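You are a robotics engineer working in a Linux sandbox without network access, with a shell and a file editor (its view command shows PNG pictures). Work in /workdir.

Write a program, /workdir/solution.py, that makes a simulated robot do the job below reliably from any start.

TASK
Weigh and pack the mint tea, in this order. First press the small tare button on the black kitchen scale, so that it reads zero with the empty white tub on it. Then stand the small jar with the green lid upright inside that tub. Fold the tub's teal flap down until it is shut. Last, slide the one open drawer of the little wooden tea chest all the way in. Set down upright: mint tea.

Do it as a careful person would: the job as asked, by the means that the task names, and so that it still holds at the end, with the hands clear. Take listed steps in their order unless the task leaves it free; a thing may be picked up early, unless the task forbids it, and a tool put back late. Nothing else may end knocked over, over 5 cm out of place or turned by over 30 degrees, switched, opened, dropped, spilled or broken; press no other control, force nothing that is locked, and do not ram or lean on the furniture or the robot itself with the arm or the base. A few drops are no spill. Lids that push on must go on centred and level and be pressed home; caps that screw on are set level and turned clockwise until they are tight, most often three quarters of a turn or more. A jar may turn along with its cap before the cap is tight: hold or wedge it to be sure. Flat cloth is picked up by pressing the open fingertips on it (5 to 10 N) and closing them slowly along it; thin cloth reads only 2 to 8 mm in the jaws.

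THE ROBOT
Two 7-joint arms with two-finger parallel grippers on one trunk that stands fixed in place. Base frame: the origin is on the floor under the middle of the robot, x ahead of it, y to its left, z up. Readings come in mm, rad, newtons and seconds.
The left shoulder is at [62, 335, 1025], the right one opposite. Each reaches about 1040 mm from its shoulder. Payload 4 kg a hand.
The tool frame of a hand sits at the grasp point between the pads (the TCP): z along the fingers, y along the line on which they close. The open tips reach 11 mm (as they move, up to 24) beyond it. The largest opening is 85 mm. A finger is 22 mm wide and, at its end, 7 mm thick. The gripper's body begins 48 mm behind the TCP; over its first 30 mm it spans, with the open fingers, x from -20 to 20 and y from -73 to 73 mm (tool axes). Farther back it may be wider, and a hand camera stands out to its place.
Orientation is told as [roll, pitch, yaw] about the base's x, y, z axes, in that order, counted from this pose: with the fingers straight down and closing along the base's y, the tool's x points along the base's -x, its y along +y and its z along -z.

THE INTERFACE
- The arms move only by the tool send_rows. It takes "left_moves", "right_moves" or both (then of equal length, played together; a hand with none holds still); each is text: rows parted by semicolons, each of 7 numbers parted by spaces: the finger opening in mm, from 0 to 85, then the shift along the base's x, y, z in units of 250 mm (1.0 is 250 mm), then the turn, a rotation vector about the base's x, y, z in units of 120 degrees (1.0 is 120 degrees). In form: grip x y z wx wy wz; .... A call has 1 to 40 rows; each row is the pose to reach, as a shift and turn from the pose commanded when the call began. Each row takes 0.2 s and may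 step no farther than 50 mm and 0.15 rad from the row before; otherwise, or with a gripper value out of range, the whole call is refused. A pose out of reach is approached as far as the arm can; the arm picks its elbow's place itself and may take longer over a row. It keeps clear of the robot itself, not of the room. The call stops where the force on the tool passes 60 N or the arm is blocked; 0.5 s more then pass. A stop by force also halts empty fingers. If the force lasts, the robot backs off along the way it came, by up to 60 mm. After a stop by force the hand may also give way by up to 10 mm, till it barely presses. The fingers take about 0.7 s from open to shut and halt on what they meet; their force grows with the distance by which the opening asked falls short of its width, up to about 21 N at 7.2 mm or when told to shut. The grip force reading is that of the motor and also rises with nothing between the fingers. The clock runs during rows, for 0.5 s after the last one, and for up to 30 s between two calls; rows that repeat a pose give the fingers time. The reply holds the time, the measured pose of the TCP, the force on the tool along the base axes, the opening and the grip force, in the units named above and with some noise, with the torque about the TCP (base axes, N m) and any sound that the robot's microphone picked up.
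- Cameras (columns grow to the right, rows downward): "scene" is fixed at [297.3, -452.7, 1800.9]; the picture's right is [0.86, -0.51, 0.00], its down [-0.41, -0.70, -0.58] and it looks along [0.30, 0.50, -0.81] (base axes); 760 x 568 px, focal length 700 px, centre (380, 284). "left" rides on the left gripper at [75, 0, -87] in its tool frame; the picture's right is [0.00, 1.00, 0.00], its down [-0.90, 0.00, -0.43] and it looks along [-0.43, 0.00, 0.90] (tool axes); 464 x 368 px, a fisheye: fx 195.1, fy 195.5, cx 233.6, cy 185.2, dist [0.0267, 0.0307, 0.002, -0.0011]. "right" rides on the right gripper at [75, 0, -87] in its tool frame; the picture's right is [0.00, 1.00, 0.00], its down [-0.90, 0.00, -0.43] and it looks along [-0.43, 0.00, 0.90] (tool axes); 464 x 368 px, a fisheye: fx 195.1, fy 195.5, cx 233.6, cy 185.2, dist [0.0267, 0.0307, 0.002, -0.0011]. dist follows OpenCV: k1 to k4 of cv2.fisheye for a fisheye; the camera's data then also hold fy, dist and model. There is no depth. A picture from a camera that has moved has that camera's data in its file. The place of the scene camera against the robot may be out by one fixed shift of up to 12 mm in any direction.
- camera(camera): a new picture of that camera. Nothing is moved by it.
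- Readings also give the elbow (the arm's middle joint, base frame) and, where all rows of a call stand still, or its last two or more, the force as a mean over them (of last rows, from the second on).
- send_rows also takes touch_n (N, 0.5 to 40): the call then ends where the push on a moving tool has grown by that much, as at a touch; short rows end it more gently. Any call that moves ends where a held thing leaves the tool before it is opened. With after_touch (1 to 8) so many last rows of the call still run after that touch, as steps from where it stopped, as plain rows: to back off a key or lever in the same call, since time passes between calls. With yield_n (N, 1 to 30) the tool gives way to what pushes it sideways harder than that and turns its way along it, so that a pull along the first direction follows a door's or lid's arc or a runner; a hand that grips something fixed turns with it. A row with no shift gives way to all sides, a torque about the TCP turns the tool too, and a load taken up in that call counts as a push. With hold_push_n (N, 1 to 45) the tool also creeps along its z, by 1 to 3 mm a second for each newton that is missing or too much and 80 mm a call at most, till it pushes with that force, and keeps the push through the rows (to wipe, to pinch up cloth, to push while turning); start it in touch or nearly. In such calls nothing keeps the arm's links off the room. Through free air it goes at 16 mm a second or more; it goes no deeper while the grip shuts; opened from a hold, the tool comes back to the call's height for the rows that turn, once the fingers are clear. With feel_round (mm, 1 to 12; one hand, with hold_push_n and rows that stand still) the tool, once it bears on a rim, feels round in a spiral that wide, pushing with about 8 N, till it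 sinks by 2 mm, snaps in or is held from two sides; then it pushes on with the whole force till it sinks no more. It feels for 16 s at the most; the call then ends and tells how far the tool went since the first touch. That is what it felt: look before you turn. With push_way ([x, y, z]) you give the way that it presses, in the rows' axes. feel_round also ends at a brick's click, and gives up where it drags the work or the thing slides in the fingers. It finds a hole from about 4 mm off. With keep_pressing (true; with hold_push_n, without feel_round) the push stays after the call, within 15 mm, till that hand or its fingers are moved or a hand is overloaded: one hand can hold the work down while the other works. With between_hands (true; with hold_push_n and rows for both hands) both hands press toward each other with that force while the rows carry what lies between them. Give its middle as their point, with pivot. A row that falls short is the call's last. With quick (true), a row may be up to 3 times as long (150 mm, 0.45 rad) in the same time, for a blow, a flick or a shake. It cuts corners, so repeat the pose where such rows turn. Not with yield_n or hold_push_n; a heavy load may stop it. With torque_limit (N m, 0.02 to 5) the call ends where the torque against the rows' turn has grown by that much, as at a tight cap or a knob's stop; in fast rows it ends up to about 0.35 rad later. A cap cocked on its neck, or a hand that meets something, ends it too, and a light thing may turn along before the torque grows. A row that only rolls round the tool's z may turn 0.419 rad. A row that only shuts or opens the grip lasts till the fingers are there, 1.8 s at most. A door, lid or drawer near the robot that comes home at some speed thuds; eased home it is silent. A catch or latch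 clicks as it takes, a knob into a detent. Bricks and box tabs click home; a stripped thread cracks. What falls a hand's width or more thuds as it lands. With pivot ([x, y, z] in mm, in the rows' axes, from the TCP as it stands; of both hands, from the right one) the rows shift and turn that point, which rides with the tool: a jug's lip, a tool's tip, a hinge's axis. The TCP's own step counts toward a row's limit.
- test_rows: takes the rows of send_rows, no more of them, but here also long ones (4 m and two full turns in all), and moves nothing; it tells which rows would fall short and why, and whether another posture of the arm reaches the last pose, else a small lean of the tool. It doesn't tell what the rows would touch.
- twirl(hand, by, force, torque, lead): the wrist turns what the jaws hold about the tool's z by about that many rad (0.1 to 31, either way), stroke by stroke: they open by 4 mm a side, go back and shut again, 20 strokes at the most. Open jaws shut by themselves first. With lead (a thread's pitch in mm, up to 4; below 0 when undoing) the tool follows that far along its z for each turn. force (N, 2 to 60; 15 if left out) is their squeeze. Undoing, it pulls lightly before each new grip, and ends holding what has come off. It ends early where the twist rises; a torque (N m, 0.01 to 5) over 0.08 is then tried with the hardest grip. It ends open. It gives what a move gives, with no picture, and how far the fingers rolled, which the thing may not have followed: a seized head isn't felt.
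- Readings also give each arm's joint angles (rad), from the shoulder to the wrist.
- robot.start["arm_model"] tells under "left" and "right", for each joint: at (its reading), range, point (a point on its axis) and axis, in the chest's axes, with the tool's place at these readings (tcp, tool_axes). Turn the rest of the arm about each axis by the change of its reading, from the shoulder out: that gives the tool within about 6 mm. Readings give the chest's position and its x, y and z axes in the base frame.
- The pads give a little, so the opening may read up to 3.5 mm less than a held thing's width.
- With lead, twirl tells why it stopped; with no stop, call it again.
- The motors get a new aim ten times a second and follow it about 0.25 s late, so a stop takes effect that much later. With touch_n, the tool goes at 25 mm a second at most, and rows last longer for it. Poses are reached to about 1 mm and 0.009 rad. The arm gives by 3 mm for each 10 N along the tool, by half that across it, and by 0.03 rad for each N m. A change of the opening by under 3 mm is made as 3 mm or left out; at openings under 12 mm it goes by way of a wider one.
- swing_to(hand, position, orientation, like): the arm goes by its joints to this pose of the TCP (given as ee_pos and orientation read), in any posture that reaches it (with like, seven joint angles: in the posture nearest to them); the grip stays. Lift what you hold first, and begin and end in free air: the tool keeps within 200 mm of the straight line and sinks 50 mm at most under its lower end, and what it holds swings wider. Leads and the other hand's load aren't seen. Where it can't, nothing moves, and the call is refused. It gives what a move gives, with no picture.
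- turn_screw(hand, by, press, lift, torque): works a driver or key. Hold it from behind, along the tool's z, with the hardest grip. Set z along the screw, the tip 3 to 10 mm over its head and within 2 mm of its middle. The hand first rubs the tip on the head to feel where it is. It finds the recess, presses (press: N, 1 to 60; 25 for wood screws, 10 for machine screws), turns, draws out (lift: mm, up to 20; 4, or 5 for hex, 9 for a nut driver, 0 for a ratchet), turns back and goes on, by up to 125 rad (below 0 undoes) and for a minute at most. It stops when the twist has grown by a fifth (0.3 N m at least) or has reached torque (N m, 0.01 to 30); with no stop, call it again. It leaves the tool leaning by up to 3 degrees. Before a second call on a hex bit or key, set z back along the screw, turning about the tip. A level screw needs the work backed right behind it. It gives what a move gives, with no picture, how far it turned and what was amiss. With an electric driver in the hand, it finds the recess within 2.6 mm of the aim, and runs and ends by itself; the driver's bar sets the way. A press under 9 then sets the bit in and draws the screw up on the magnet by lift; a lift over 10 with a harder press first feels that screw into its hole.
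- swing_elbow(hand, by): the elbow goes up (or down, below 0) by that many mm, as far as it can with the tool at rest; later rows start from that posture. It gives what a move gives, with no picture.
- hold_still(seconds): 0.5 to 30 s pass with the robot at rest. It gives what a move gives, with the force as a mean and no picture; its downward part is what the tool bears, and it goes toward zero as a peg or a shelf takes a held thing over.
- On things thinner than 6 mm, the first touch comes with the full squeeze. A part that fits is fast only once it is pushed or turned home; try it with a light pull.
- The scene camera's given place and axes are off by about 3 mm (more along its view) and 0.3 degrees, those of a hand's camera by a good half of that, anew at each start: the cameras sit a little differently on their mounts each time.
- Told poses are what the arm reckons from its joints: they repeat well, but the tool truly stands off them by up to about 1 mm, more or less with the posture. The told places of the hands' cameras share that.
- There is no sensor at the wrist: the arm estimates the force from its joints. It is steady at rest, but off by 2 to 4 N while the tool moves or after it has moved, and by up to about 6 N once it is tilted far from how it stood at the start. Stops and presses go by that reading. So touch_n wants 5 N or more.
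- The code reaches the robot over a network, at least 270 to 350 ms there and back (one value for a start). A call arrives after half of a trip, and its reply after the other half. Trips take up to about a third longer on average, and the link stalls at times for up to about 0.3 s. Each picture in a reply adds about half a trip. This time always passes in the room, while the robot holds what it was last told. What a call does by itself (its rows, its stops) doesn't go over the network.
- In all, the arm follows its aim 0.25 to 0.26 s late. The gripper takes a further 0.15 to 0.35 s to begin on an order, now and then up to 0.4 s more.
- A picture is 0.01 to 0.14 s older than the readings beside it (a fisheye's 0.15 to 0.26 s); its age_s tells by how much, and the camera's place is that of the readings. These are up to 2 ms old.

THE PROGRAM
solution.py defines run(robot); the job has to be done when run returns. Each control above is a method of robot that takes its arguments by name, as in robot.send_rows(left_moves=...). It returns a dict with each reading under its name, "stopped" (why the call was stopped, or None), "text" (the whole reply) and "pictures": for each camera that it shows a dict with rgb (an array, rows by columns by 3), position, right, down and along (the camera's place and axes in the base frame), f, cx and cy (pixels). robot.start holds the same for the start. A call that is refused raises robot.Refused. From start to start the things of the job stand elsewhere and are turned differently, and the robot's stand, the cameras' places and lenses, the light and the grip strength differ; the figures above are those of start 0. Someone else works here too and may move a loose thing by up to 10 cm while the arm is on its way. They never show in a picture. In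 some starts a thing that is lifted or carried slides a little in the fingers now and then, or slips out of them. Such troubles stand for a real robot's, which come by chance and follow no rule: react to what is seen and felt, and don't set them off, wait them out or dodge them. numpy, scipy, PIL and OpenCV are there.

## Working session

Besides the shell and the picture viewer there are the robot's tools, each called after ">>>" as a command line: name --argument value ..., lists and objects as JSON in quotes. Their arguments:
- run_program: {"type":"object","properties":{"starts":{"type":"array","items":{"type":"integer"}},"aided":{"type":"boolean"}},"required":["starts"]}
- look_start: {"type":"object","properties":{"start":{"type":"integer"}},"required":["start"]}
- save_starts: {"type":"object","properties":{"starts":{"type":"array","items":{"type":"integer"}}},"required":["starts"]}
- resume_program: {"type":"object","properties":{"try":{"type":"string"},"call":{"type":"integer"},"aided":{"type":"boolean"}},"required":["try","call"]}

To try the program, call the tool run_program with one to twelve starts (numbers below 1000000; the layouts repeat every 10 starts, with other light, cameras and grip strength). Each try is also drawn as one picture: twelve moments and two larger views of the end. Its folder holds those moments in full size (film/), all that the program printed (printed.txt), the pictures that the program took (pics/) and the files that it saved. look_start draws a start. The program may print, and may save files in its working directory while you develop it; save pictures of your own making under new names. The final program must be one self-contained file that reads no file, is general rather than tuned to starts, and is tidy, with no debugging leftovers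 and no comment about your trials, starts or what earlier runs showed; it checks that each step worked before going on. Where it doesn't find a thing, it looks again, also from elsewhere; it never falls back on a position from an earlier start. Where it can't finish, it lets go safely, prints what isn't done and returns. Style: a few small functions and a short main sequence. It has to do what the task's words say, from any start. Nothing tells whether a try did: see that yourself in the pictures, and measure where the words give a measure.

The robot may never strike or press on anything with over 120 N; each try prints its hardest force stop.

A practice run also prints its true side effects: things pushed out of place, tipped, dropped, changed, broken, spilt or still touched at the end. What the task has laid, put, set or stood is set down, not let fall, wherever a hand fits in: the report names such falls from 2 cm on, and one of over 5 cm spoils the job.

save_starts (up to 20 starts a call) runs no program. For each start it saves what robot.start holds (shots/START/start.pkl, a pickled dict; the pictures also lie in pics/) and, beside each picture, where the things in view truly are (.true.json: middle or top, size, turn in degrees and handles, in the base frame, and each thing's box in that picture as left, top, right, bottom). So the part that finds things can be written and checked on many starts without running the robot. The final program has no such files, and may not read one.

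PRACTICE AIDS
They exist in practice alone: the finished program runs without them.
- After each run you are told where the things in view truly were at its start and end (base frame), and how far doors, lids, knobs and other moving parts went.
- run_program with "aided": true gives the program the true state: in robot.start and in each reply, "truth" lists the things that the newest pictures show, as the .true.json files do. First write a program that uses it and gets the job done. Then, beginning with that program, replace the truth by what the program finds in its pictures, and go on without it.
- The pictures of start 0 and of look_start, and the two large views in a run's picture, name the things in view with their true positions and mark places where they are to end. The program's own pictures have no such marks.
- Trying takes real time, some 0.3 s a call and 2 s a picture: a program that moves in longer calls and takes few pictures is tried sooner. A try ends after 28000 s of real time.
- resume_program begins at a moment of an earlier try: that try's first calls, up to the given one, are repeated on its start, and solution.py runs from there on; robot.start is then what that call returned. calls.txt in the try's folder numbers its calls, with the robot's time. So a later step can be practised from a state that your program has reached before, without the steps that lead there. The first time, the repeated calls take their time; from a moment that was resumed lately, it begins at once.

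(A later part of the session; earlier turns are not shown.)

View /workdir/view/a.png

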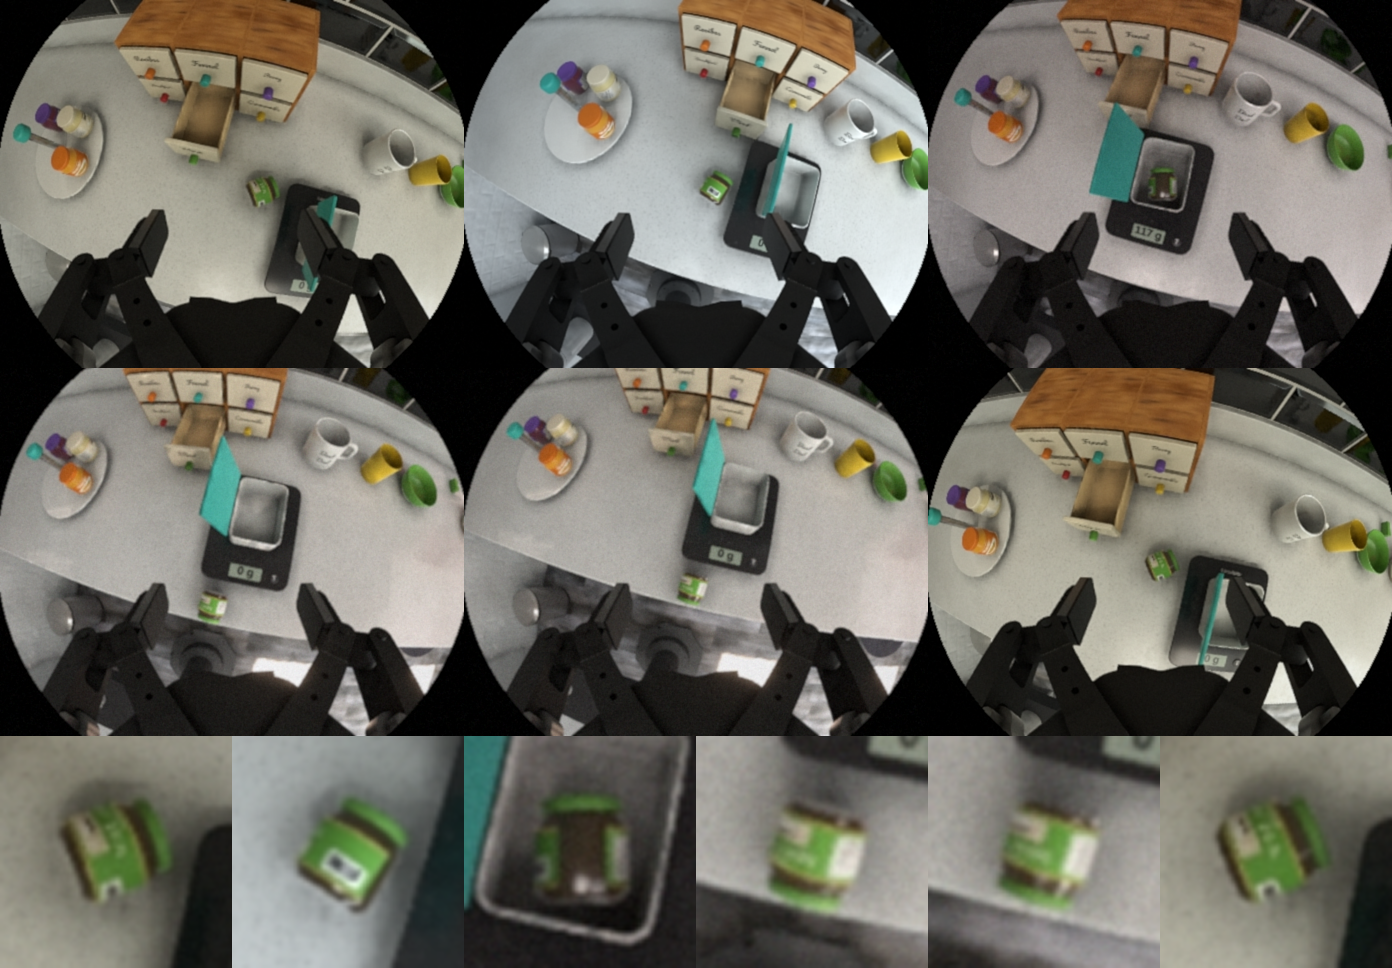

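>>> run_program --starts '[200,201,202,203,204,205,206,207,208,209]'

```text
start 200: the program ran to its end; ended at 182 s after 70 calls; force stops 0; side effects: none; picture: runs/034_start200/film.png
truly, at the start (base frame, mm): kitchen scale tare button middle [489.0, -235.0, 959.0], slid to -0.0 (shut 0.0, open 2.0); mint tea jar middle [662.0, 151.0, 966.0], turned -62.0 degrees; dummy keeper tub top [593.0, -180.0, 961.0], turned 0.0 degrees; dummy keeper lid middle [593.0, -122.0, 1071.0], turned to 105.0 degrees (shut 0.0, open 105.0); mint tea drawer middle [846.0, 50.0, 972.0], slid to 115.0 (shut 0.0, open 115.0); dummy keeper tub middle [593.0, -180.0, 988.0], turned 0.0 degrees; kitchen scale middle [575.0, -180.0, 949.0], turned -90.0 degrees
truly, at the end (base frame, mm): kitchen scale tare button middle [489.0, -235.0, 959.0], slid to -0.0 (shut 0.0, open 2.0); dummy keeper lid middle [593.0, -186.0, 1021.0], turned to -0.0 degrees (shut 0.0, open 105.0); mint tea drawer middle [961.0, 50.0, 972.0], slid to 0.0 (shut 0.0, open 115.0); dummy keeper tub middle [593.0, -180.0, 988.0], turned 0.0 degrees; kitchen scale middle [575.0, -180.0, 949.0], turned -90.0 degrees; mango baby food middle [716.0, 316.0, 995.0], turned -18.0 degrees; baby jar carousel middle [740.0, 390.0, 969.0], turned to -0.0 degrees (shut 0.0, open 360.0)
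truly, parts that move: kitchen scale tare button slides from 0 (shut) to 2 (open) mm: -0 at the start, -0 to 1.5 on the way, -0 at the end; dummy keeper lid turns from 0 (shut) to 105 (open) degrees: 105 at the start, -0 to 105 on the way, -0 at the end; mint tea drawer slides from 0 (shut) to 115 (open) mm: 115 at the start, -0 to 115 on the way, 0 at the end; baby jar carousel turns from 0 (shut) to 360 (open) degrees: -0 at the start, -0 to -0 on the way, -0 at the end; fennel tea drawer slides from 0 (shut) to 115 (open) mm: 0 at the start, 0 to 0 on the way, 0 at the end; rooibos tea drawer slides from 0 (shut) to 115 (open) mm: 0 at the start, 0 to 0 on the way, 0 at the end; berry tea drawer slides from 0 (shut) to 115 (open) mm: 0 at the start, 0 to 0 on the way, 0 at the end; vegetable top drawer slides from 0 (shut) to 420 (open) mm: 0 at the start, 0 to 0 on the way, 0 at the end
tare: the tare button is not where it was
All done.

start 201: the program ran to its end; ended at 186 s after 65 calls; force stops 0; side effects: none; picture: runs/034_start201/film.png
truly, at the start (base frame, mm): kitchen scale tare button middle [594.0, -127.0, 959.0], slid to -0.0 (shut 0.0, open 2.0); mint tea jar middle [766.0, 144.0, 966.0], turned 147.0 degrees; dummy keeper tub top [698.0, -72.0, 961.0], turned 0.0 degrees; dummy keeper lid middle [698.0, -14.0, 1071.0], turned to 105.0 degrees (shut 0.0, open 105.0); mint tea drawer middle [846.0, 50.0, 972.0], slid to 115.0 (shut 0.0, open 115.0); dummy keeper tub middle [698.0, -72.0, 988.0], turned 0.0 degrees; kitchen scale middle [680.0, -72.0, 949.0], turned -90.0 degrees
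truly, at the end (base frame, mm): kitchen scale tare button middle [594.0, -127.0, 959.0], slid to -0.0 (shut 0.0, open 2.0); dummy keeper lid middle [699.0, -78.0, 1021.0], turned to -0.0 degrees (shut 0.0, open 105.0); mint tea drawer middle [961.0, 50.0, 972.0], slid to 0.0 (shut 0.0, open 115.0); mango baby food middle [716.0, 316.0, 995.0], turned -18.0 degrees
truly, parts that move: kitchen scale tare button slides from 0 (shut) to 2 (open) mm: -0 at the start, -0 to 1.5 on the way, -0 at the end; dummy keeper lid turns from 0 (shut) to 105 (open) degrees: 105 at the start, -0 to 105 on the way, -0 at the end; mint tea drawer slides from 0 (shut) to 115 (open) mm: 115 at the start, -0 to 115 on the way, 0 at the end; baby jar carousel turns from 0 (shut) to 360 (open) degrees: -0 at the start, -0 to -0 on the way, -0 at the end; berry tea drawer slides from 0 (shut) to 115 (open) mm: 0 at the start, 0 to 0 on the way, 0 at the end; fennel tea drawer slides from 0 (shut) to 115 (open) mm: 0 at the start, 0 to 0 on the way, 0 at the end; camomile tea drawer slides from 0 (shut) to 115 (open) mm: 0 at the start, 0 to 0 on the way, 0 at the end; alarm battery flap turns from 0 (shut) to 150 (open) degrees: 0 at the start, 0 to 0 on the way, 0 at the end
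All done.

start 202: the program ran to its end; ended at 205 s after 71 calls; force stops 0; side effects: none; picture: runs/034_start202/film.png
truly, at the start (base frame, mm): kitchen scale tare button middle [644.0, -9.0, 959.0], slid to -0.0 (shut 0.0, open 2.0); mint tea jar middle [571.0, 374.0, 966.0], turned 58.0 degrees; dummy keeper lid middle [748.0, 104.0, 1071.0], turned to 105.0 degrees (shut 0.0, open 105.0); mint tea drawer middle [896.0, 150.0, 972.0], slid to 115.0 (shut 0.0, open 115.0)
truly, at the end (base frame, mm): kitchen scale tare button middle [644.0, -9.0, 959.0], slid to -0.0 (shut 0.0, open 2.0); dummy keeper tub top [749.0, 47.0, 961.0], turned 0.0 degrees; dummy keeper lid middle [749.0, 41.0, 1021.0], turned to -0.0 degrees (shut 0.0, open 105.0); mint tea drawer middle [1011.0, 150.0, 972.0], slid to 0.0 (shut 0.0, open 115.0)
truly, parts that move: kitchen scale tare button slides from 0 (shut) to 2 (open) mm: -0 at the start, -0 to 1.6 on the way, -0 at the end; dummy keeper lid turns from 0 (shut) to 105 (open) degrees: 105 at the start, -0 to 105 on the way, -0 at the end; mint tea drawer slides from 0 (shut) to 115 (open) mm: 115 at the start, -0 to 115 on the way, 0 at the end; baby jar carousel turns from 0 (shut) to 360 (open) degrees: -0 at the start, -0 to -0 on the way, -0 at the end; berry tea drawer slides from 0 (shut) to 115 (open) mm: 0 at the start, 0 to 0 on the way, 0 at the end; fennel tea drawer slides from 0 (shut) to 115 (open) mm: 0 at the start, 0 to 0 on the way, 0 at the end; camomile tea drawer slides from 0 (shut) to 115 (open) mm: 0 at the start, 0 to 0 on the way, 0 at the end; vegetable top drawer slides from 0 (shut) to 420 (open) mm: 0 at the start, 0 to 0 on the way, 0 at the end
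All done.

start 203: the program ran to its end; ended at 185 s after 69 calls; force stops 0; side effects: none; picture: runs/034_start203/film.png
truly, at the start (base frame, mm): kitchen scale tare button middle [538.0, -185.0, 959.0], slid to -0.0 (shut 0.0, open 2.0); mint tea jar middle [767.0, 3.0, 966.0], turned 67.0 degrees; dummy keeper lid middle [642.0, -72.0, 1071.0], turned to 105.0 degrees (shut 0.0, open 105.0); mint tea drawer middle [846.0, 100.0, 972.0], slid to 115.0 (shut 0.0, open 115.0); dummy keeper tub middle [642.0, -130.0, 988.0], turned 0.0 degrees; kitchen scale middle [624.0, -130.0, 949.0], turned -90.0 degrees
truly, at the end (base frame, mm): kitchen scale tare button middle [538.0, -185.0, 959.0], slid to -0.0 (shut 0.0, open 2.0); dummy keeper lid middle [642.0, -135.0, 1021.0], turned to -0.0 degrees (shut 0.0, open 105.0); mint tea drawer middle [961.0, 100.0, 972.0], slid to 0.0 (shut 0.0, open 115.0); dummy keeper tub middle [642.0, -129.0, 988.0], turned 0.0 degrees; kitchen scale middle [624.0, -130.0, 949.0], turned -90.0 degrees; mango baby food middle [716.0, 366.0, 995.0], turned -18.0 degrees; baby jar carousel middle [740.0, 440.0, 969.0], turned to -0.0 degrees (shut 0.0, open 360.0)
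truly, parts that move: kitchen scale tare button slides from 0 (shut) to 2 (open) mm: -0 at the start, -0 to 1.4 on the way, -0 at the end; dummy keeper lid turns from 0 (shut) to 105 (open) degrees: 105 at the start, -0 to 105 on the way, -0 at the end; mint tea drawer slides from 0 (shut) to 115 (open) mm: 115 at the start, -0 to 115 on the way, 0 at the end; baby jar carousel turns from 0 (shut) to 360 (open) degrees: -0 at the start, -0 to -0 on the way, -0 at the end; berry tea drawer slides from 0 (shut) to 115 (open) mm: 0 at the start, 0 to 0 on the way, 0 at the end; fennel tea drawer slides from 0 (shut) to 115 (open) mm: 0 at the start, 0 to 0 on the way, 0 at the end; alarm battery flap turns from 0 (shut) to 150 (open) degrees: 0 at the start, 0 to 0 on the way, 0 at the end; camomile tea drawer slides from 0 (shut) to 115 (open) mm: 0 at the start, 0 to 0 on the way, 0 at the end
All done.

start 204: the program ran to its end; ended at 168 s after 63 calls; force stops 0; side effects: none; picture: runs/034_start204/film.png
truly, at the start (base frame, mm): kitchen scale tare button middle [594.0, -225.0, 959.0], slid to -0.0 (shut 0.0, open 2.0); mint tea jar middle [767.0, 48.0, 966.0], turned 138.0 degrees; dummy keeper tub top [698.0, -170.0, 961.0], turned 0.0 degrees; dummy keeper lid middle [698.0, -112.0, 1071.0], turned to 105.0 degrees (shut 0.0, open 105.0); mint tea drawer middle [846.0, 100.0, 972.0], slid to 115.0 (shut 0.0, open 115.0)
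truly, at the end (base frame, mm): kitchen scale tare button middle [594.0, -225.0, 959.0], slid to -0.0 (shut 0.0, open 2.0); dummy keeper tub top [699.0, -170.0, 961.0], turned 0.0 degrees; dummy keeper lid middle [699.0, -176.0, 1021.0], turned to -0.0 degrees (shut 0.0, open 105.0); mint tea drawer middle [961.0, 100.0, 972.0], slid to 0.0 (shut 0.0, open 115.0); mango baby food middle [716.0, 366.0, 995.0], turned -18.0 degrees; dummy keeper tub middle [699.0, -170.0, 988.0], turned 0.0 degrees; kitchen scale middle [680.0, -170.0, 949.0], turned -90.0 degrees; baby jar carousel middle [740.0, 440.0, 969.0], turned to -0.0 degrees (shut 0.0, open 360.0)
truly, parts that move: kitchen scale tare button slides from 0 (shut) to 2 (open) mm: -0 at the start, -0 to 0.9 on the way, -0 at the end; dummy keeper lid turns from 0 (shut) to 105 (open) degrees: 105 at the start, -0 to 105 on the way, -0 at the end; mint tea drawer slides from 0 (shut) to 115 (open) mm: 115 at the start, -0 to 115 on the way, 0 at the end; baby jar carousel turns from 0 (shut) to 360 (open) degrees: -0 at the start, -0 to -0 on the way, -0 at the end; alarm battery flap turns from 0 (shut) to 150 (open) degrees: 0 at the start, 0 to 0 on the way, 0 at the end; berry tea drawer slides from 0 (shut) to 115 (open) mm: 0 at the start, 0 to 0 on the way, 0 at the end; camomile tea drawer slides from 0 (shut) to 115 (open) mm: 0 at the start, 0 to 0 on the way, 0 at the end; fennel tea drawer slides from 0 (shut) to 115 (open) mm: 0 at the start, 0 to 0 on the way, 0 at the end
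All done.

start 205: the program ran to its end; ended at 319 s after 174 calls; force stops 0; side effects: tea jar tipped; tea jar was dropped, not set down; picture: runs/034_start205/film.png
truly, at the start (base frame, mm): kitchen scale tare button middle [627.0, -185.0, 959.0], slid to -0.0 (shut 0.0, open 2.0); mint tea jar middle [544.0, -51.0, 966.0], turned -158.0 degrees; dummy keeper lid middle [731.0, -72.0, 1071.0], turned to 105.0 degrees (shut 0.0, open 105.0); mint tea drawer middle [846.0, 100.0, 972.0], slid to 115.0 (shut 0.0, open 115.0)
truly, at the end (base frame, mm): kitchen scale tare button middle [627.0, -185.0, 959.0], slid to -0.0 (shut 0.0, open 2.0); mint tea jar middle [572.0, -8.0, 964.0], turned 150.0 degrees; dummy keeper tub top [731.0, -130.0, 961.0], turned 0.0 degrees; dummy keeper lid middle [731.0, -72.0, 1071.0], turned to 105.0 degrees (shut 0.0, open 105.0); mint tea drawer middle [846.0, 100.0, 972.0], slid to 115.0 (shut 0.0, open 115.0); mango baby food middle [716.0, 366.0, 995.0], turned -18.0 degrees; baby jar carousel middle [740.0, 440.0, 969.0], turned to -0.0 degrees (shut 0.0, open 360.0)
truly, parts that move: kitchen scale tare button slides from 0 (shut) to 2 (open) mm: -0 at the start, -0 to 1.3 on the way, -0 at the end; dummy keeper lid turns from 0 (shut) to 105 (open) degrees: 105 at the start, 105 to 105 on the way, 105 at the end; mint tea drawer slides from 0 (shut) to 115 (open) mm: 115 at the start, 115 to 115 on the way, 115 at the end; baby jar carousel turns from 0 (shut) to 360 (open) degrees: -0 at the start, -0 to -0 on the way, -0 at the end; berry tea drawer slides from 0 (shut) to 115 (open) mm: 0 at the start, 0 to 0 on the way, 0 at the end; alarm battery flap turns from 0 (shut) to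 150 (open) degrees: 0 at the start, 0 to 0 on the way, 0 at the end; camomile tea drawer slides from 0 (shut) to 115 (open) mm: 0 at the start, 0 to 0 on the way, 0 at the end; fennel tea drawer slides from 0 (shut) to 115 (open) mm: 0 at the start, 0 to 0 on the way, 0 at the end
pack_jar: the jar is not in the fingers
pack_jar: no upright jar is to be seen
pack_jar: no upright jar is to be seen
pack_jar: no upright jar is to be seen
pack_jar: no upright jar is to be seen
pack_jar: no upright jar is to be seen
Not done: stand the jar in the tub, shut the flap, shut the drawer

start 206: the program ran to its end; ended at 174 s after 63 calls; force stops 0; side effects: none; picture: runs/034_start206/film.png
truly, at the start (base frame, mm): kitchen scale tare button middle [697.0, -235.0, 959.0], slid to -0.0 (shut 0.0, open 2.0); mint tea jar middle [566.0, 130.0, 966.0], turned 97.0 degrees; dummy keeper tub top [801.0, -180.0, 961.0], turned 0.0 degrees; dummy keeper lid middle [801.0, -122.0, 1071.0], turned to 105.0 degrees (shut 0.0, open 105.0); mint tea drawer middle [846.0, 50.0, 972.0], slid to 115.0 (shut 0.0, open 115.0)
truly, at the end (base frame, mm): kitchen scale tare button middle [697.0, -235.0, 959.0], slid to -0.0 (shut 0.0, open 2.0); mint tea jar middle [802.0, -180.0, 988.0], turned 161.0 degrees; dummy keeper tub top [801.0, -180.0, 961.0], turned 0.0 degrees; dummy keeper lid middle [801.0, -186.0, 1021.0], turned to -0.0 degrees (shut 0.0, open 105.0); mint tea drawer middle [961.0, 50.0, 972.0], slid to 0.0 (shut 0.0, open 115.0); mango baby food middle [716.0, 316.0, 995.0], turned -18.0 degrees
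truly, parts that move: kitchen scale tare button slides from 0 (shut) to 2 (open) mm: -0 at the start, -0 to 1.2 on the way, -0 at the end; dummy keeper lid turns from 0 (shut) to 105 (open) degrees: 105 at the start, -0 to 105 on the way, -0 at the end; mint tea drawer slides from 0 (shut) to 115 (open) mm: 115 at the start, -0 to 115 on the way, 0 at the end; baby jar carousel turns from 0 (shut) to 360 (open) degrees: -0 at the start, -0 to -0 on the way, -0 at the end; alarm battery flap turns from 0 (shut) to 150 (open) degrees: 0 at the start, 0 to 0 on the way, 0 at the end; berry tea drawer slides from 0 (shut) to 115 (open) mm: 0 at the start, 0 to 0 on the way, 0 at the end; camomile tea drawer slides from 0 (shut) to 115 (open) mm: 0 at the start, 0 to 0 on the way, 0 at the end; fennel tea drawer slides from 0 (shut) to 115 (open) mm: 0 at the start, 0 to 0 on the way, 0 at the end
All done.

start 207: the program ran to its end; ended at 205 s after 79 calls; force stops 0; side effects: none; picture: runs/034_start207/film.png
truly, at the start (base frame, mm): kitchen scale tare button middle [511.0, -185.0, 959.0], slid to -0.0 (shut 0.0, open 2.0); mint tea jar middle [714.0, 127.0, 966.0], turned -178.0 degrees; dummy keeper tub top [615.0, -130.0, 961.0], turned 0.0 degrees; dummy keeper lid middle [615.0, -72.0, 1071.0], turned to 105.0 degrees (shut 0.0, open 105.0); mint tea drawer middle [846.0, 100.0, 972.0], slid to 115.0 (shut 0.0, open 115.0); dummy keeper tub middle [615.0, -130.0, 988.0], turned 0.0 degrees; kitchen scale middle [597.0, -130.0, 949.0], turned -90.0 degrees
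truly, at the end (base frame, mm): kitchen scale tare button middle [511.0, -185.0, 959.0], slid to -0.0 (shut 0.0, open 2.0); dummy keeper lid middle [615.0, -136.0, 1021.0], turned to -0.0 degrees (shut 0.0, open 105.0); mint tea drawer middle [961.0, 100.0, 972.0], slid to 0.0 (shut 0.0, open 115.0); dummy keeper tub middle [615.0, -130.0, 988.0], turned 0.0 degrees; kitchen scale middle [597.0, -130.0, 949.0], turned -90.0 degrees; mango baby food middle [716.0, 366.0, 995.0], turned -18.0 degrees; baby jar carousel middle [740.0, 440.0, 969.0], turned to -0.0 degrees (shut 0.0, open 360.0)
truly, parts that move: kitchen scale tare button slides from 0 (shut) to 2 (open) mm: -0 at the start, -0 to 1.5 on the way, -0 at the end; dummy keeper lid turns from 0 (shut) to 105 (open) degrees: 105 at the start, -0 to 105 on the way, -0 at the end; mint tea drawer slides from 0 (shut) to 115 (open) mm: 115 at the start, -0 to 115 on the way, 0 at the end; baby jar carousel turns from 0 (shut) to 360 (open) degrees: -0 at the start, -0 to -0 on the way, -0 at the end; fennel tea drawer slides from 0 (shut) to 115 (open) mm: 0 at the start, 0 to 0 on the way, 0 at the end; berry tea drawer slides from 0 (shut) to 115 (open) mm: 0 at the start, 0 to 0 on the way, 0 at the end; rooibos tea drawer slides from 0 (shut) to 115 (open) mm: 0 at the start, 0 to 0 on the way, 0 at the end; breakfast tea drawer slides from 0 (shut) to 115 (open) mm: 0 at the start, 0 to 0 on the way, 0 at the end
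pack_jar: the jar is not between the fingers
All done.

start 208: the program ran to its end; ended at 200 s after 75 calls; force stops 0; side effects: none; picture: runs/034_start208/film.png
truly, at the start (base frame, mm): kitchen scale tare button middle [512.0, -185.0, 959.0], slid to -0.0 (shut 0.0, open 2.0); mint tea jar middle [521.0, 224.0, 966.0], turned -102.0 degrees; dummy keeper lid middle [616.0, -72.0, 1071.0], turned to 105.0 degrees (shut 0.0, open 105.0); mint tea drawer middle [846.0, 100.0, 972.0], slid to 115.0 (shut 0.0, open 115.0); dummy keeper tub middle [616.0, -130.0, 988.0], turned 0.0 degrees; kitchen scale middle [598.0, -130.0, 949.0], turned -90.0 degrees
truly, at the end (base frame, mm): kitchen scale tare button middle [512.0, -185.0, 959.0], slid to -0.0 (shut 0.0, open 2.0); dummy keeper lid middle [616.0, -136.0, 1021.0], turned to -0.0 degrees (shut 0.0, open 105.0); mint tea drawer middle [961.0, 100.0, 972.0], slid to 0.0 (shut 0.0, open 115.0); dummy keeper tub middle [616.0, -130.0, 988.0], turned 0.0 degrees; kitchen scale middle [598.0, -130.0, 949.0], turned -90.0 degrees; mango baby food middle [716.0, 366.0, 995.0], turned -18.0 degrees; baby jar carousel middle [740.0, 440.0, 969.0], turned to -0.0 degrees (shut 0.0, open 360.0)
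truly, parts that move: kitchen scale tare button slides from 0 (shut) to 2 (open) mm: -0 at the start, -0 to 1.5 on the way, -0 at the end; dummy keeper lid turns from 0 (shut) to 105 (open) degrees: 105 at the start, -0 to 105 on the way, -0 at the end; mint tea drawer slides from 0 (shut) to 115 (open) mm: 115 at the start, -0 to 115 on the way, 0 at the end; baby jar carousel turns from 0 (shut) to 360 (open) degrees: -0 at the start, -0 to -0 on the way, -0 at the end; vegetable top drawer slides from 0 (shut) to 420 (open) mm: 0 at the start, 0 to 0 on the way, 0 at the end; rooibos tea drawer slides from 0 (shut) to 115 (open) mm: 0 at the start, 0 to 0 on the way, 0 at the end; breakfast tea drawer slides from 0 (shut) to 115 (open) mm: 0 at the start, 0 to 0 on the way, 0 at the end; berry tea drawer slides from 0 (shut) to 115 (open) mm: 0 at the start, 0 to 0 on the way, 0 at the end
pack_jar: the jar is not where it was
All done.

start 209: the program ran to its end; ended at 174 s after 63 calls; force stops 0; side effects: none; picture: runs/034_start209/film.png
truly, at the start (base frame, mm): kitchen scale tare button middle [644.0, -162.0, 959.0], slid to -0.0 (shut 0.0, open 2.0); mint tea jar middle [561.0, 119.0, 966.0], turned 89.0 degrees; dummy keeper lid middle [748.0, -49.0, 1071.0], turned to 105.0 degrees (shut 0.0, open 105.0); mint tea drawer middle [896.0, 50.0, 972.0], slid to 115.0 (shut 0.0, open 115.0)
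truly, at the end (base frame, mm): kitchen scale tare button middle [644.0, -162.0, 959.0], slid to -0.0 (shut 0.0, open 2.0); dummy keeper lid middle [750.0, -112.0, 1021.0], turned to -0.0 degrees (shut 0.0, open 105.0); mint tea drawer middle [1011.0, 50.0, 972.0], slid to 0.0 (shut 0.0, open 115.0)
truly, parts that move: kitchen scale tare button slides from 0 (shut) to 2 (open) mm: -0 at the start, -0 to 1.2 on the way, -0 at the end; dummy keeper lid turns from 0 (shut) to 105 (open) degrees: 105 at the start, -0 to 105 on the way, -0 at the end; mint tea drawer slides from 0 (shut) to 115 (open) mm: 115 at the start, -0 to 115 on the way, 0 at the end; baby jar carousel turns from 0 (shut) to 360 (open) degrees: -0 at the start, -0 to -0 on the way, -0 at the end; berry tea drawer slides from 0 (shut) to 115 (open) mm: 0 at the start, 0 to 0 on the way, 0 at the end; fennel tea drawer slides from 0 (shut) to 115 (open) mm: 0 at the start, 0 to 0 on the way, 0 at the end; alarm battery flap turns from 0 (shut) to 150 (open) degrees: 0 at the start, 0 to 0 on the way, 0 at the end; camomile tea drawer slides from 0 (shut) to 115 (open) mm: 0 at the start, 0 to 0 on the way, 0 at the end
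All done.
```

```bash
cd /workdir/dev; cat build.sh; wc -l part_*.py; cat part_vision.py
```

```text
cd /workdir/dev; cat part_vision.py part_job.py > main.py
case "$1" in final) cp main.py ../solution.py;; *) cat main.py spy.py $1 > ../solution.py;; esac
python -m py_compile ../solution.py; rm -rf ../__pycache__
  565 part_job.py
  284 part_vision.py
  849 total
"""Weigh and pack the mint tea: tare the scale, stand the jar in the tub, shut the flap, shut the drawer.

Lengths are in mm and angles in degrees, in the base frame. The hands work leaning, with their
cameras on top, which extends their reach and puts each camera straight above its fingertips.
"""
from collections import namedtuple
from functools import lru_cache
from itertools import combinations, product

import cv2
import numpy as np
from scipy.optimize import least_squares
from scipy.spatial.transform import Rotation

UP = np.array([0.0, 0.0, 1.0])
HUES = {"red": 356, "orange": 26, "yellow": 48, "green": 100, "teal": 178, "purple": 260}

# The build of the things. The tub's frame lies in the middle of its underside, with y toward
# the hinge; the chest's lies on the worktop under the middle knobs, with x into the chest.
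SCALE_HEIGHT, BUTTON_HEIGHT, BUTTON_TRAVEL, BUTTON_FROM_DISPLAY = 18, 3, 2, 55
TUB_FLOOR, HINGE, FLAP_OPEN, FLAP_DOWN = 3, np.array([0.0, 45.0, 63.0]), 105, 25
JAR_HEIGHT, JAR_WIDTH, LID_RADIUS, LID_HEIGHT = 52, 48, 21, 9
KNOBS = {"orange": (102, 114), "teal": (0, 114), "purple": (-102, 114),
         "red": (102, 31), "green": (0, 31), "yellow": (-102, 31)}
KNOB_FACE, DRAWER_SHUT = 8, 2.5
USUAL_WORKTOP = 900  # only starts the fit that measures the height

# The robot: the wrist's distance from the TCP and, at most, from the shoulder; openings; and
# the middle and the two edges of the shut fingertips in the tool's frame.
WRIST, REACH = 310, 718
WIDE, READY, LOOSE = 85, 68, 55
FINGERTIP, LOWER_EDGE, UPPER_EDGE = (0, 0, 24), (-11, 0, 24), (9, 0, 24)
HEADROOM = 250  # the hands travel this far above the scale
TUB_VIEWS = [-70, -40, 0], [-120, -70, 0], [-90, 40, 0]  # from over where the tub is looked at


class Failed(Exception):
    """A step of the job cannot be done."""


class Frame(namedtuple("Frame", "origin yaw")):
    """The place of a thing that stands level."""

    def world(self, points):
        return self.origin + turn("z", self.yaw).apply(points)

    def local(self, points):
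        return turn("z", -self.yaw).apply(points - self.origin)


def turn(axes, degrees):
    return Rotation.from_euler(axes, degrees, degrees=True)


def unit(v):
    return v / np.linalg.norm(v, axis=-1, keepdims=True)


def bearing(v):
    return np.degrees(np.arctan2(v[1], v[0]))


def wrap(degrees):
    return (degrees + 180) % 360 - 180


def apart(a, b):
    """The level distance between two points."""
    return np.linalg.norm((a - b)[:2])


# ---------------------------------------------------------------- pictures


class Picture:
    """A white-balanced picture with its camera's geometry."""

    def __init__(self, data):
        self.eye = np.array(data["position"], float)
        self.axes = np.array([data["right"], data["down"], data["along"]], float)
        self.focal = np.array([data["f"], data.get("fy", data["f"])])
        self.centre = np.array([data["cx"], data["cy"]]) - 0.5
        self.dist = data.get("dist")
        sample = data["rgb"].reshape(-1, 3)[::7].astype(float)
        bright = sample.max(1)
        grey = sample[(bright >= np.percentile(bright, 55)) & (np.ptp(sample, axis=1) < 0.3 * bright)]
        self.rgb = (data["rgb"] * 0.7 / np.median(grey, 0)).astype(np.float32)
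        self.hsv = cv2.cvtColor(cv2.GaussianBlur(self.rgb, (0, 0), 0.7), cv2.COLOR_RGB2HSV)

    def lens(self, angle):
        if self.dist is None:
            return np.tan(np.minimum(angle, 1.5))
        return angle * np.polyval([*self.dist[::-1], 1], angle**2)

    def pixels(self, points):
        q = (points - self.eye) @ self.axes.T
        r = np.linalg.norm(q[..., :2], axis=-1, keepdims=True) + 1e-9
        return self.centre + self.focal * q[..., :2] / r * self.lens(np.arctan2(r, q[..., 2:]))

    def rays(self, pixels):
        q = (pixels - self.centre) / self.focal
        r = np.linalg.norm(q, axis=-1, keepdims=True) + 1e-9
        table = np.linspace(0, 1.5, 1500)
        angle = np.interp(r, self.lens(table), table)
        return np.concatenate([q / r * np.sin(angle), np.cos(angle)], -1) @ self.axes

    def at_height(self, rays, z):
        return self.eye + rays * (z - self.eye[2]) / np.minimum(rays[..., 2:], -1e-3)

    def from_above(self, frame, half_x, half_y, step=1.0):
        """The picture redrawn on a frame's level plane, and the point that each pixel shows."""
        x, y = np.meshgrid(np.arange(-half_x, half_x + step, step), np.arange(-half_y, half_y + step, step))
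        points = frame.world(np.c_[x.ravel(), y.ravel(), 0 * x.ravel()]).reshape(*x.shape, 3)
        return cv2.remap(self.rgb, self.pixels(points).astype(np.float32), None, cv2.INTER_LINEAR), points

    def blobs(self, colour, z, smallest, largest):
        """The patches of a colour that would be of this size at height z, largest first."""
        mask = coloured(self.hsv, colour).astype(np.uint8)
        contours, _ = cv2.findContours(mask, cv2.RETR_EXTERNAL, cv2.CHAIN_APPROX_NONE)
        found = []
        for contour in sorted(contours, key=cv2.contourArea, reverse=True):
            rays = self.rays(contour[:, 0])
            middle = self.at_height(unit(rays.mean(0)), z)
            spread = np.linalg.norm(rays - rays.mean(0), axis=1).max() + 0.5 / self.focal[0]
            if len(rays) >= 5 and smallest < 2 * spread * np.linalg.norm(middle - self.eye) < largest:
                found.append(Blob(self, rays, middle))
        return found


class Blob(namedtuple("Blob", "picture outline middle")):
    """A patch of colour: the rays to its outline, and where its middle lies."""

    def misfit(self, solid):
        """How many pixels each point of the outline lies outside that of a convex solid."""
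        ahead = unit(self.outline.mean(0))
        across = unit(np.cross(ahead, self.picture.axes[1]))
        plane = np.array([across, np.cross(ahead, across)]).T
        outline, corners = (d @ plane / np.maximum(d @ ahead, 1e-3)[:, None]
                            for d in (self.outline, solid - self.picture.eye))
        hull = corners[cv2.convexHull(corners.astype(np.float32), returnPoints=False)[:, 0]]
        outward = unit(np.roll(hull, -1, 0) - hull) @ [[0, -1], [1, 0]]
        return (outline @ outward.T - (hull * outward).sum(1)).max(1) * self.picture.focal[0] + 0.5


def photo(robot, camera):
    return Picture(robot.camera(camera=camera)["pictures"][camera])


def coloured(hsv, colour):
    width = 25 if colour in ("green", "teal", "purple") else 10
    return (abs(wrap(hsv[..., 0] - HUES[colour])) < width) & (hsv[..., 1] > 0.33) & (hsv[..., 2] > 0.15)


def fit(blobs, solid, guesses, free):
    """Vary the free numbers of each guess till solid(numbers) matches the blobs.

    Gives the best numbers, and the share of the outlines that they explain.
    """
    def refined(guess):
        numbers = np.array(guess, float)

        def misfit(values):
            numbers[free] = values
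            return np.concatenate([blob.misfit(solid(numbers)) for blob in blobs])

        result = least_squares(misfit, numbers[free], loss="cauchy", f_scale=1.5, max_nfev=60)
        numbers[free] = result.x
        return result.cost, numbers, np.mean(abs(result.fun) < 2)

    return min(map(refined, guesses), key=lambda result: result[0])[1:]


# ---------------------------------------------------------------- finding the things


def flap_points(tub, angle, points):
    """Points of the flap (along the hinge, out from it, off its outer side) at an opening angle."""
    return tub.world(HINGE + turn("x", -angle).apply(np.array(points) * [1, -1, 1]))


def find_tub(pictures, z, yaws, angles):
    """The tub's frame and its flap's angle, from the flap's outline; None if it is not seen.

    The fit starts from each of the yaws and angles. One picture measures the flap's angle;
    two or more take it as given and measure z, the height that the tub stands at.
    """
    slab = list(product((-56, 56), (0, 99.5), (-1.5, 1.5)))
    blobs = [blob for picture in pictures for blob in picture.blobs("teal", z + 95, 70, 260)[:1]]
    if len(blobs) < min(len(pictures), 2):
        return None
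    guesses = []
    for yaw, angle in product(yaws, angles):
        middle = flap_points(Frame(z * UP, yaw), angle, [0, 50, 0])
        seen = blobs[0].picture.at_height(blobs[0].outline.mean(0), middle[2])
        guesses.append([*(seen - middle)[:2], z, yaw, angle])
    free = [True, True, len(pictures) > 1, True, len(pictures) == 1]
    x, explained = fit(blobs, lambda x: flap_points(Frame(x[:3], x[3]), np.clip(x[4], -6, 112), slab), guesses, free)
    return (Frame(x[:3], wrap(x[3])), x[4]) if explained > 0.6 else None


def find_display(picture, tub):
    """The frame of the scale's display, with x along its text and y toward the tub."""
    view, _ = picture.from_above(tub, 200, 200)
    light = cv2.GaussianBlur(view[..., 1], (0, 0), 1)
    for level in (0.35, 0.28, 0.45):
        for contour in cv2.findContours((light > level).astype(np.uint8), cv2.RETR_LIST, cv2.CHAIN_APPROX_NONE)[0]:
            box = cv2.boxPoints(cv2.minAreaRect(contour))
            short, long = sorted(np.diff(box[:3], axis=0), key=np.linalg.norm)
            filled = cv2.contourArea(cv2.convexHull(contour)) > 1100
            if filled and abs(np.linalg.norm(long) - 60) < 7 and abs(np.linalg.norm(short) - 24) < 6:
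                for yaw in tub.yaw + bearing(long) + np.array([0, 180]):
                    display = Frame(tub.world([*box.mean(0) - 200, 0]), yaw)
                    if on_scale(display, tub.origin):
                        return display
    return None


def on_scale(display, point):
    return np.all(abs(display.local(point)[:2] - [0, 86]) < [85, 110])


def find_button(picture, display):
    """The top of the tare button: the white T to the right of the display."""
    view, points = picture.from_above(Frame(display.world([BUTTON_FROM_DISPLAY, 0, BUTTON_HEIGHT]), display.yaw), 13, 13)
    light = view.mean(-1)
    letter = light > (light.max() + np.median(light)) / 2
    if light.max() < np.median(light) + 0.1 or letter.mean() > 0.25:
        return None
    return (points[letter].min(0) + points[letter].max(0)) / 2


def reads_zero(picture, display):
    """Whether the display shows just one digit before its unit, and that digit is a ring."""
    light = picture.from_above(display, 28, 9, 0.5)[0].mean(-1)
    paper = np.percentile(light, 80)
    ink = np.clip((paper - light) / (paper - light.min()), 0, 1)
    inked = np.flatnonzero(ink.max(0) > 0.5)
    if not 22 < (inked[-1] - inked[0]) / 2 < 36:
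        return False
    digit = ink[:, inked[0]:inked[0] + 21]
    rows = np.flatnonzero(digit.max(1) > 0.5)
    waist = digit[int(rows.mean()) - 3:int(rows.mean()) + 4].max(0)
    return waist[7:14].min() < 0.6 * min(waist[:7].max(), waist[14:].max())


def find_lid(picture, near, within):
    """The middle of the top of the upright jar's lid, seen from above; near tells its rough place."""
    ring = turn("z", np.arange(0, 360, 10)).apply([LID_RADIUS, 0, 0])
    solid = np.vstack([ring, ring - LID_HEIGHT * UP])
    for blob in picture.blobs("green", near[2], 30, 65):
        if apart(blob.middle, near) < within:
            top, explained = fit([blob], lambda x: solid + x, [blob.middle], [True] * 3)
            if explained > 0.8 and abs(top[2] - near[2]) < 30:
                return top
    return None


def find_chest(pictures, worktop):
    """The chest's frame from the knobs of its shut drawers, and how far out each other knob stands."""
    seen = {colour: [blob.middle for picture in pictures for blob in picture.blobs(colour, worktop + z, 9, 32)]
            for colour, (y, z) in KNOBS.items()}

    def matches(chest, reach):
        """Each knob that is seen on its drawer's line, at most this far out."""
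        found = {}
        for colour, (y, z) in KNOBS.items():
            for point in seen[colour]:
                x, side = chest.local(point)[:2] - [0, y]
                if -reach < x < 9 and abs(side) < 9:
                    found.setdefault(colour, point)
        return found

    def through(knobs):
        ys = np.array([KNOBS[colour][0] for colour in knobs])
        left, origin = np.polyfit(ys, np.array(list(knobs.values())), 1)
        return Frame(np.array([*origin[:2], worktop]), bearing(left) - 90)

    pairs = [{a: p, b: q} for a, b in combinations(KNOBS, 2) if KNOBS[a][0] != KNOBS[b][0]
             for p, q in product(seen[a], seen[b]) if abs(apart(p, q) - abs(KNOBS[a][0] - KNOBS[b][0])) < 10]
    shut = max((matches(through(pair), 9) for pair in pairs), key=len, default={})
    if len(shut) < 3:
        return None
    chest = through(shut)
    return chest, {colour: -chest.local(point)[0] for colour, point in matches(chest, 150).items()}
```

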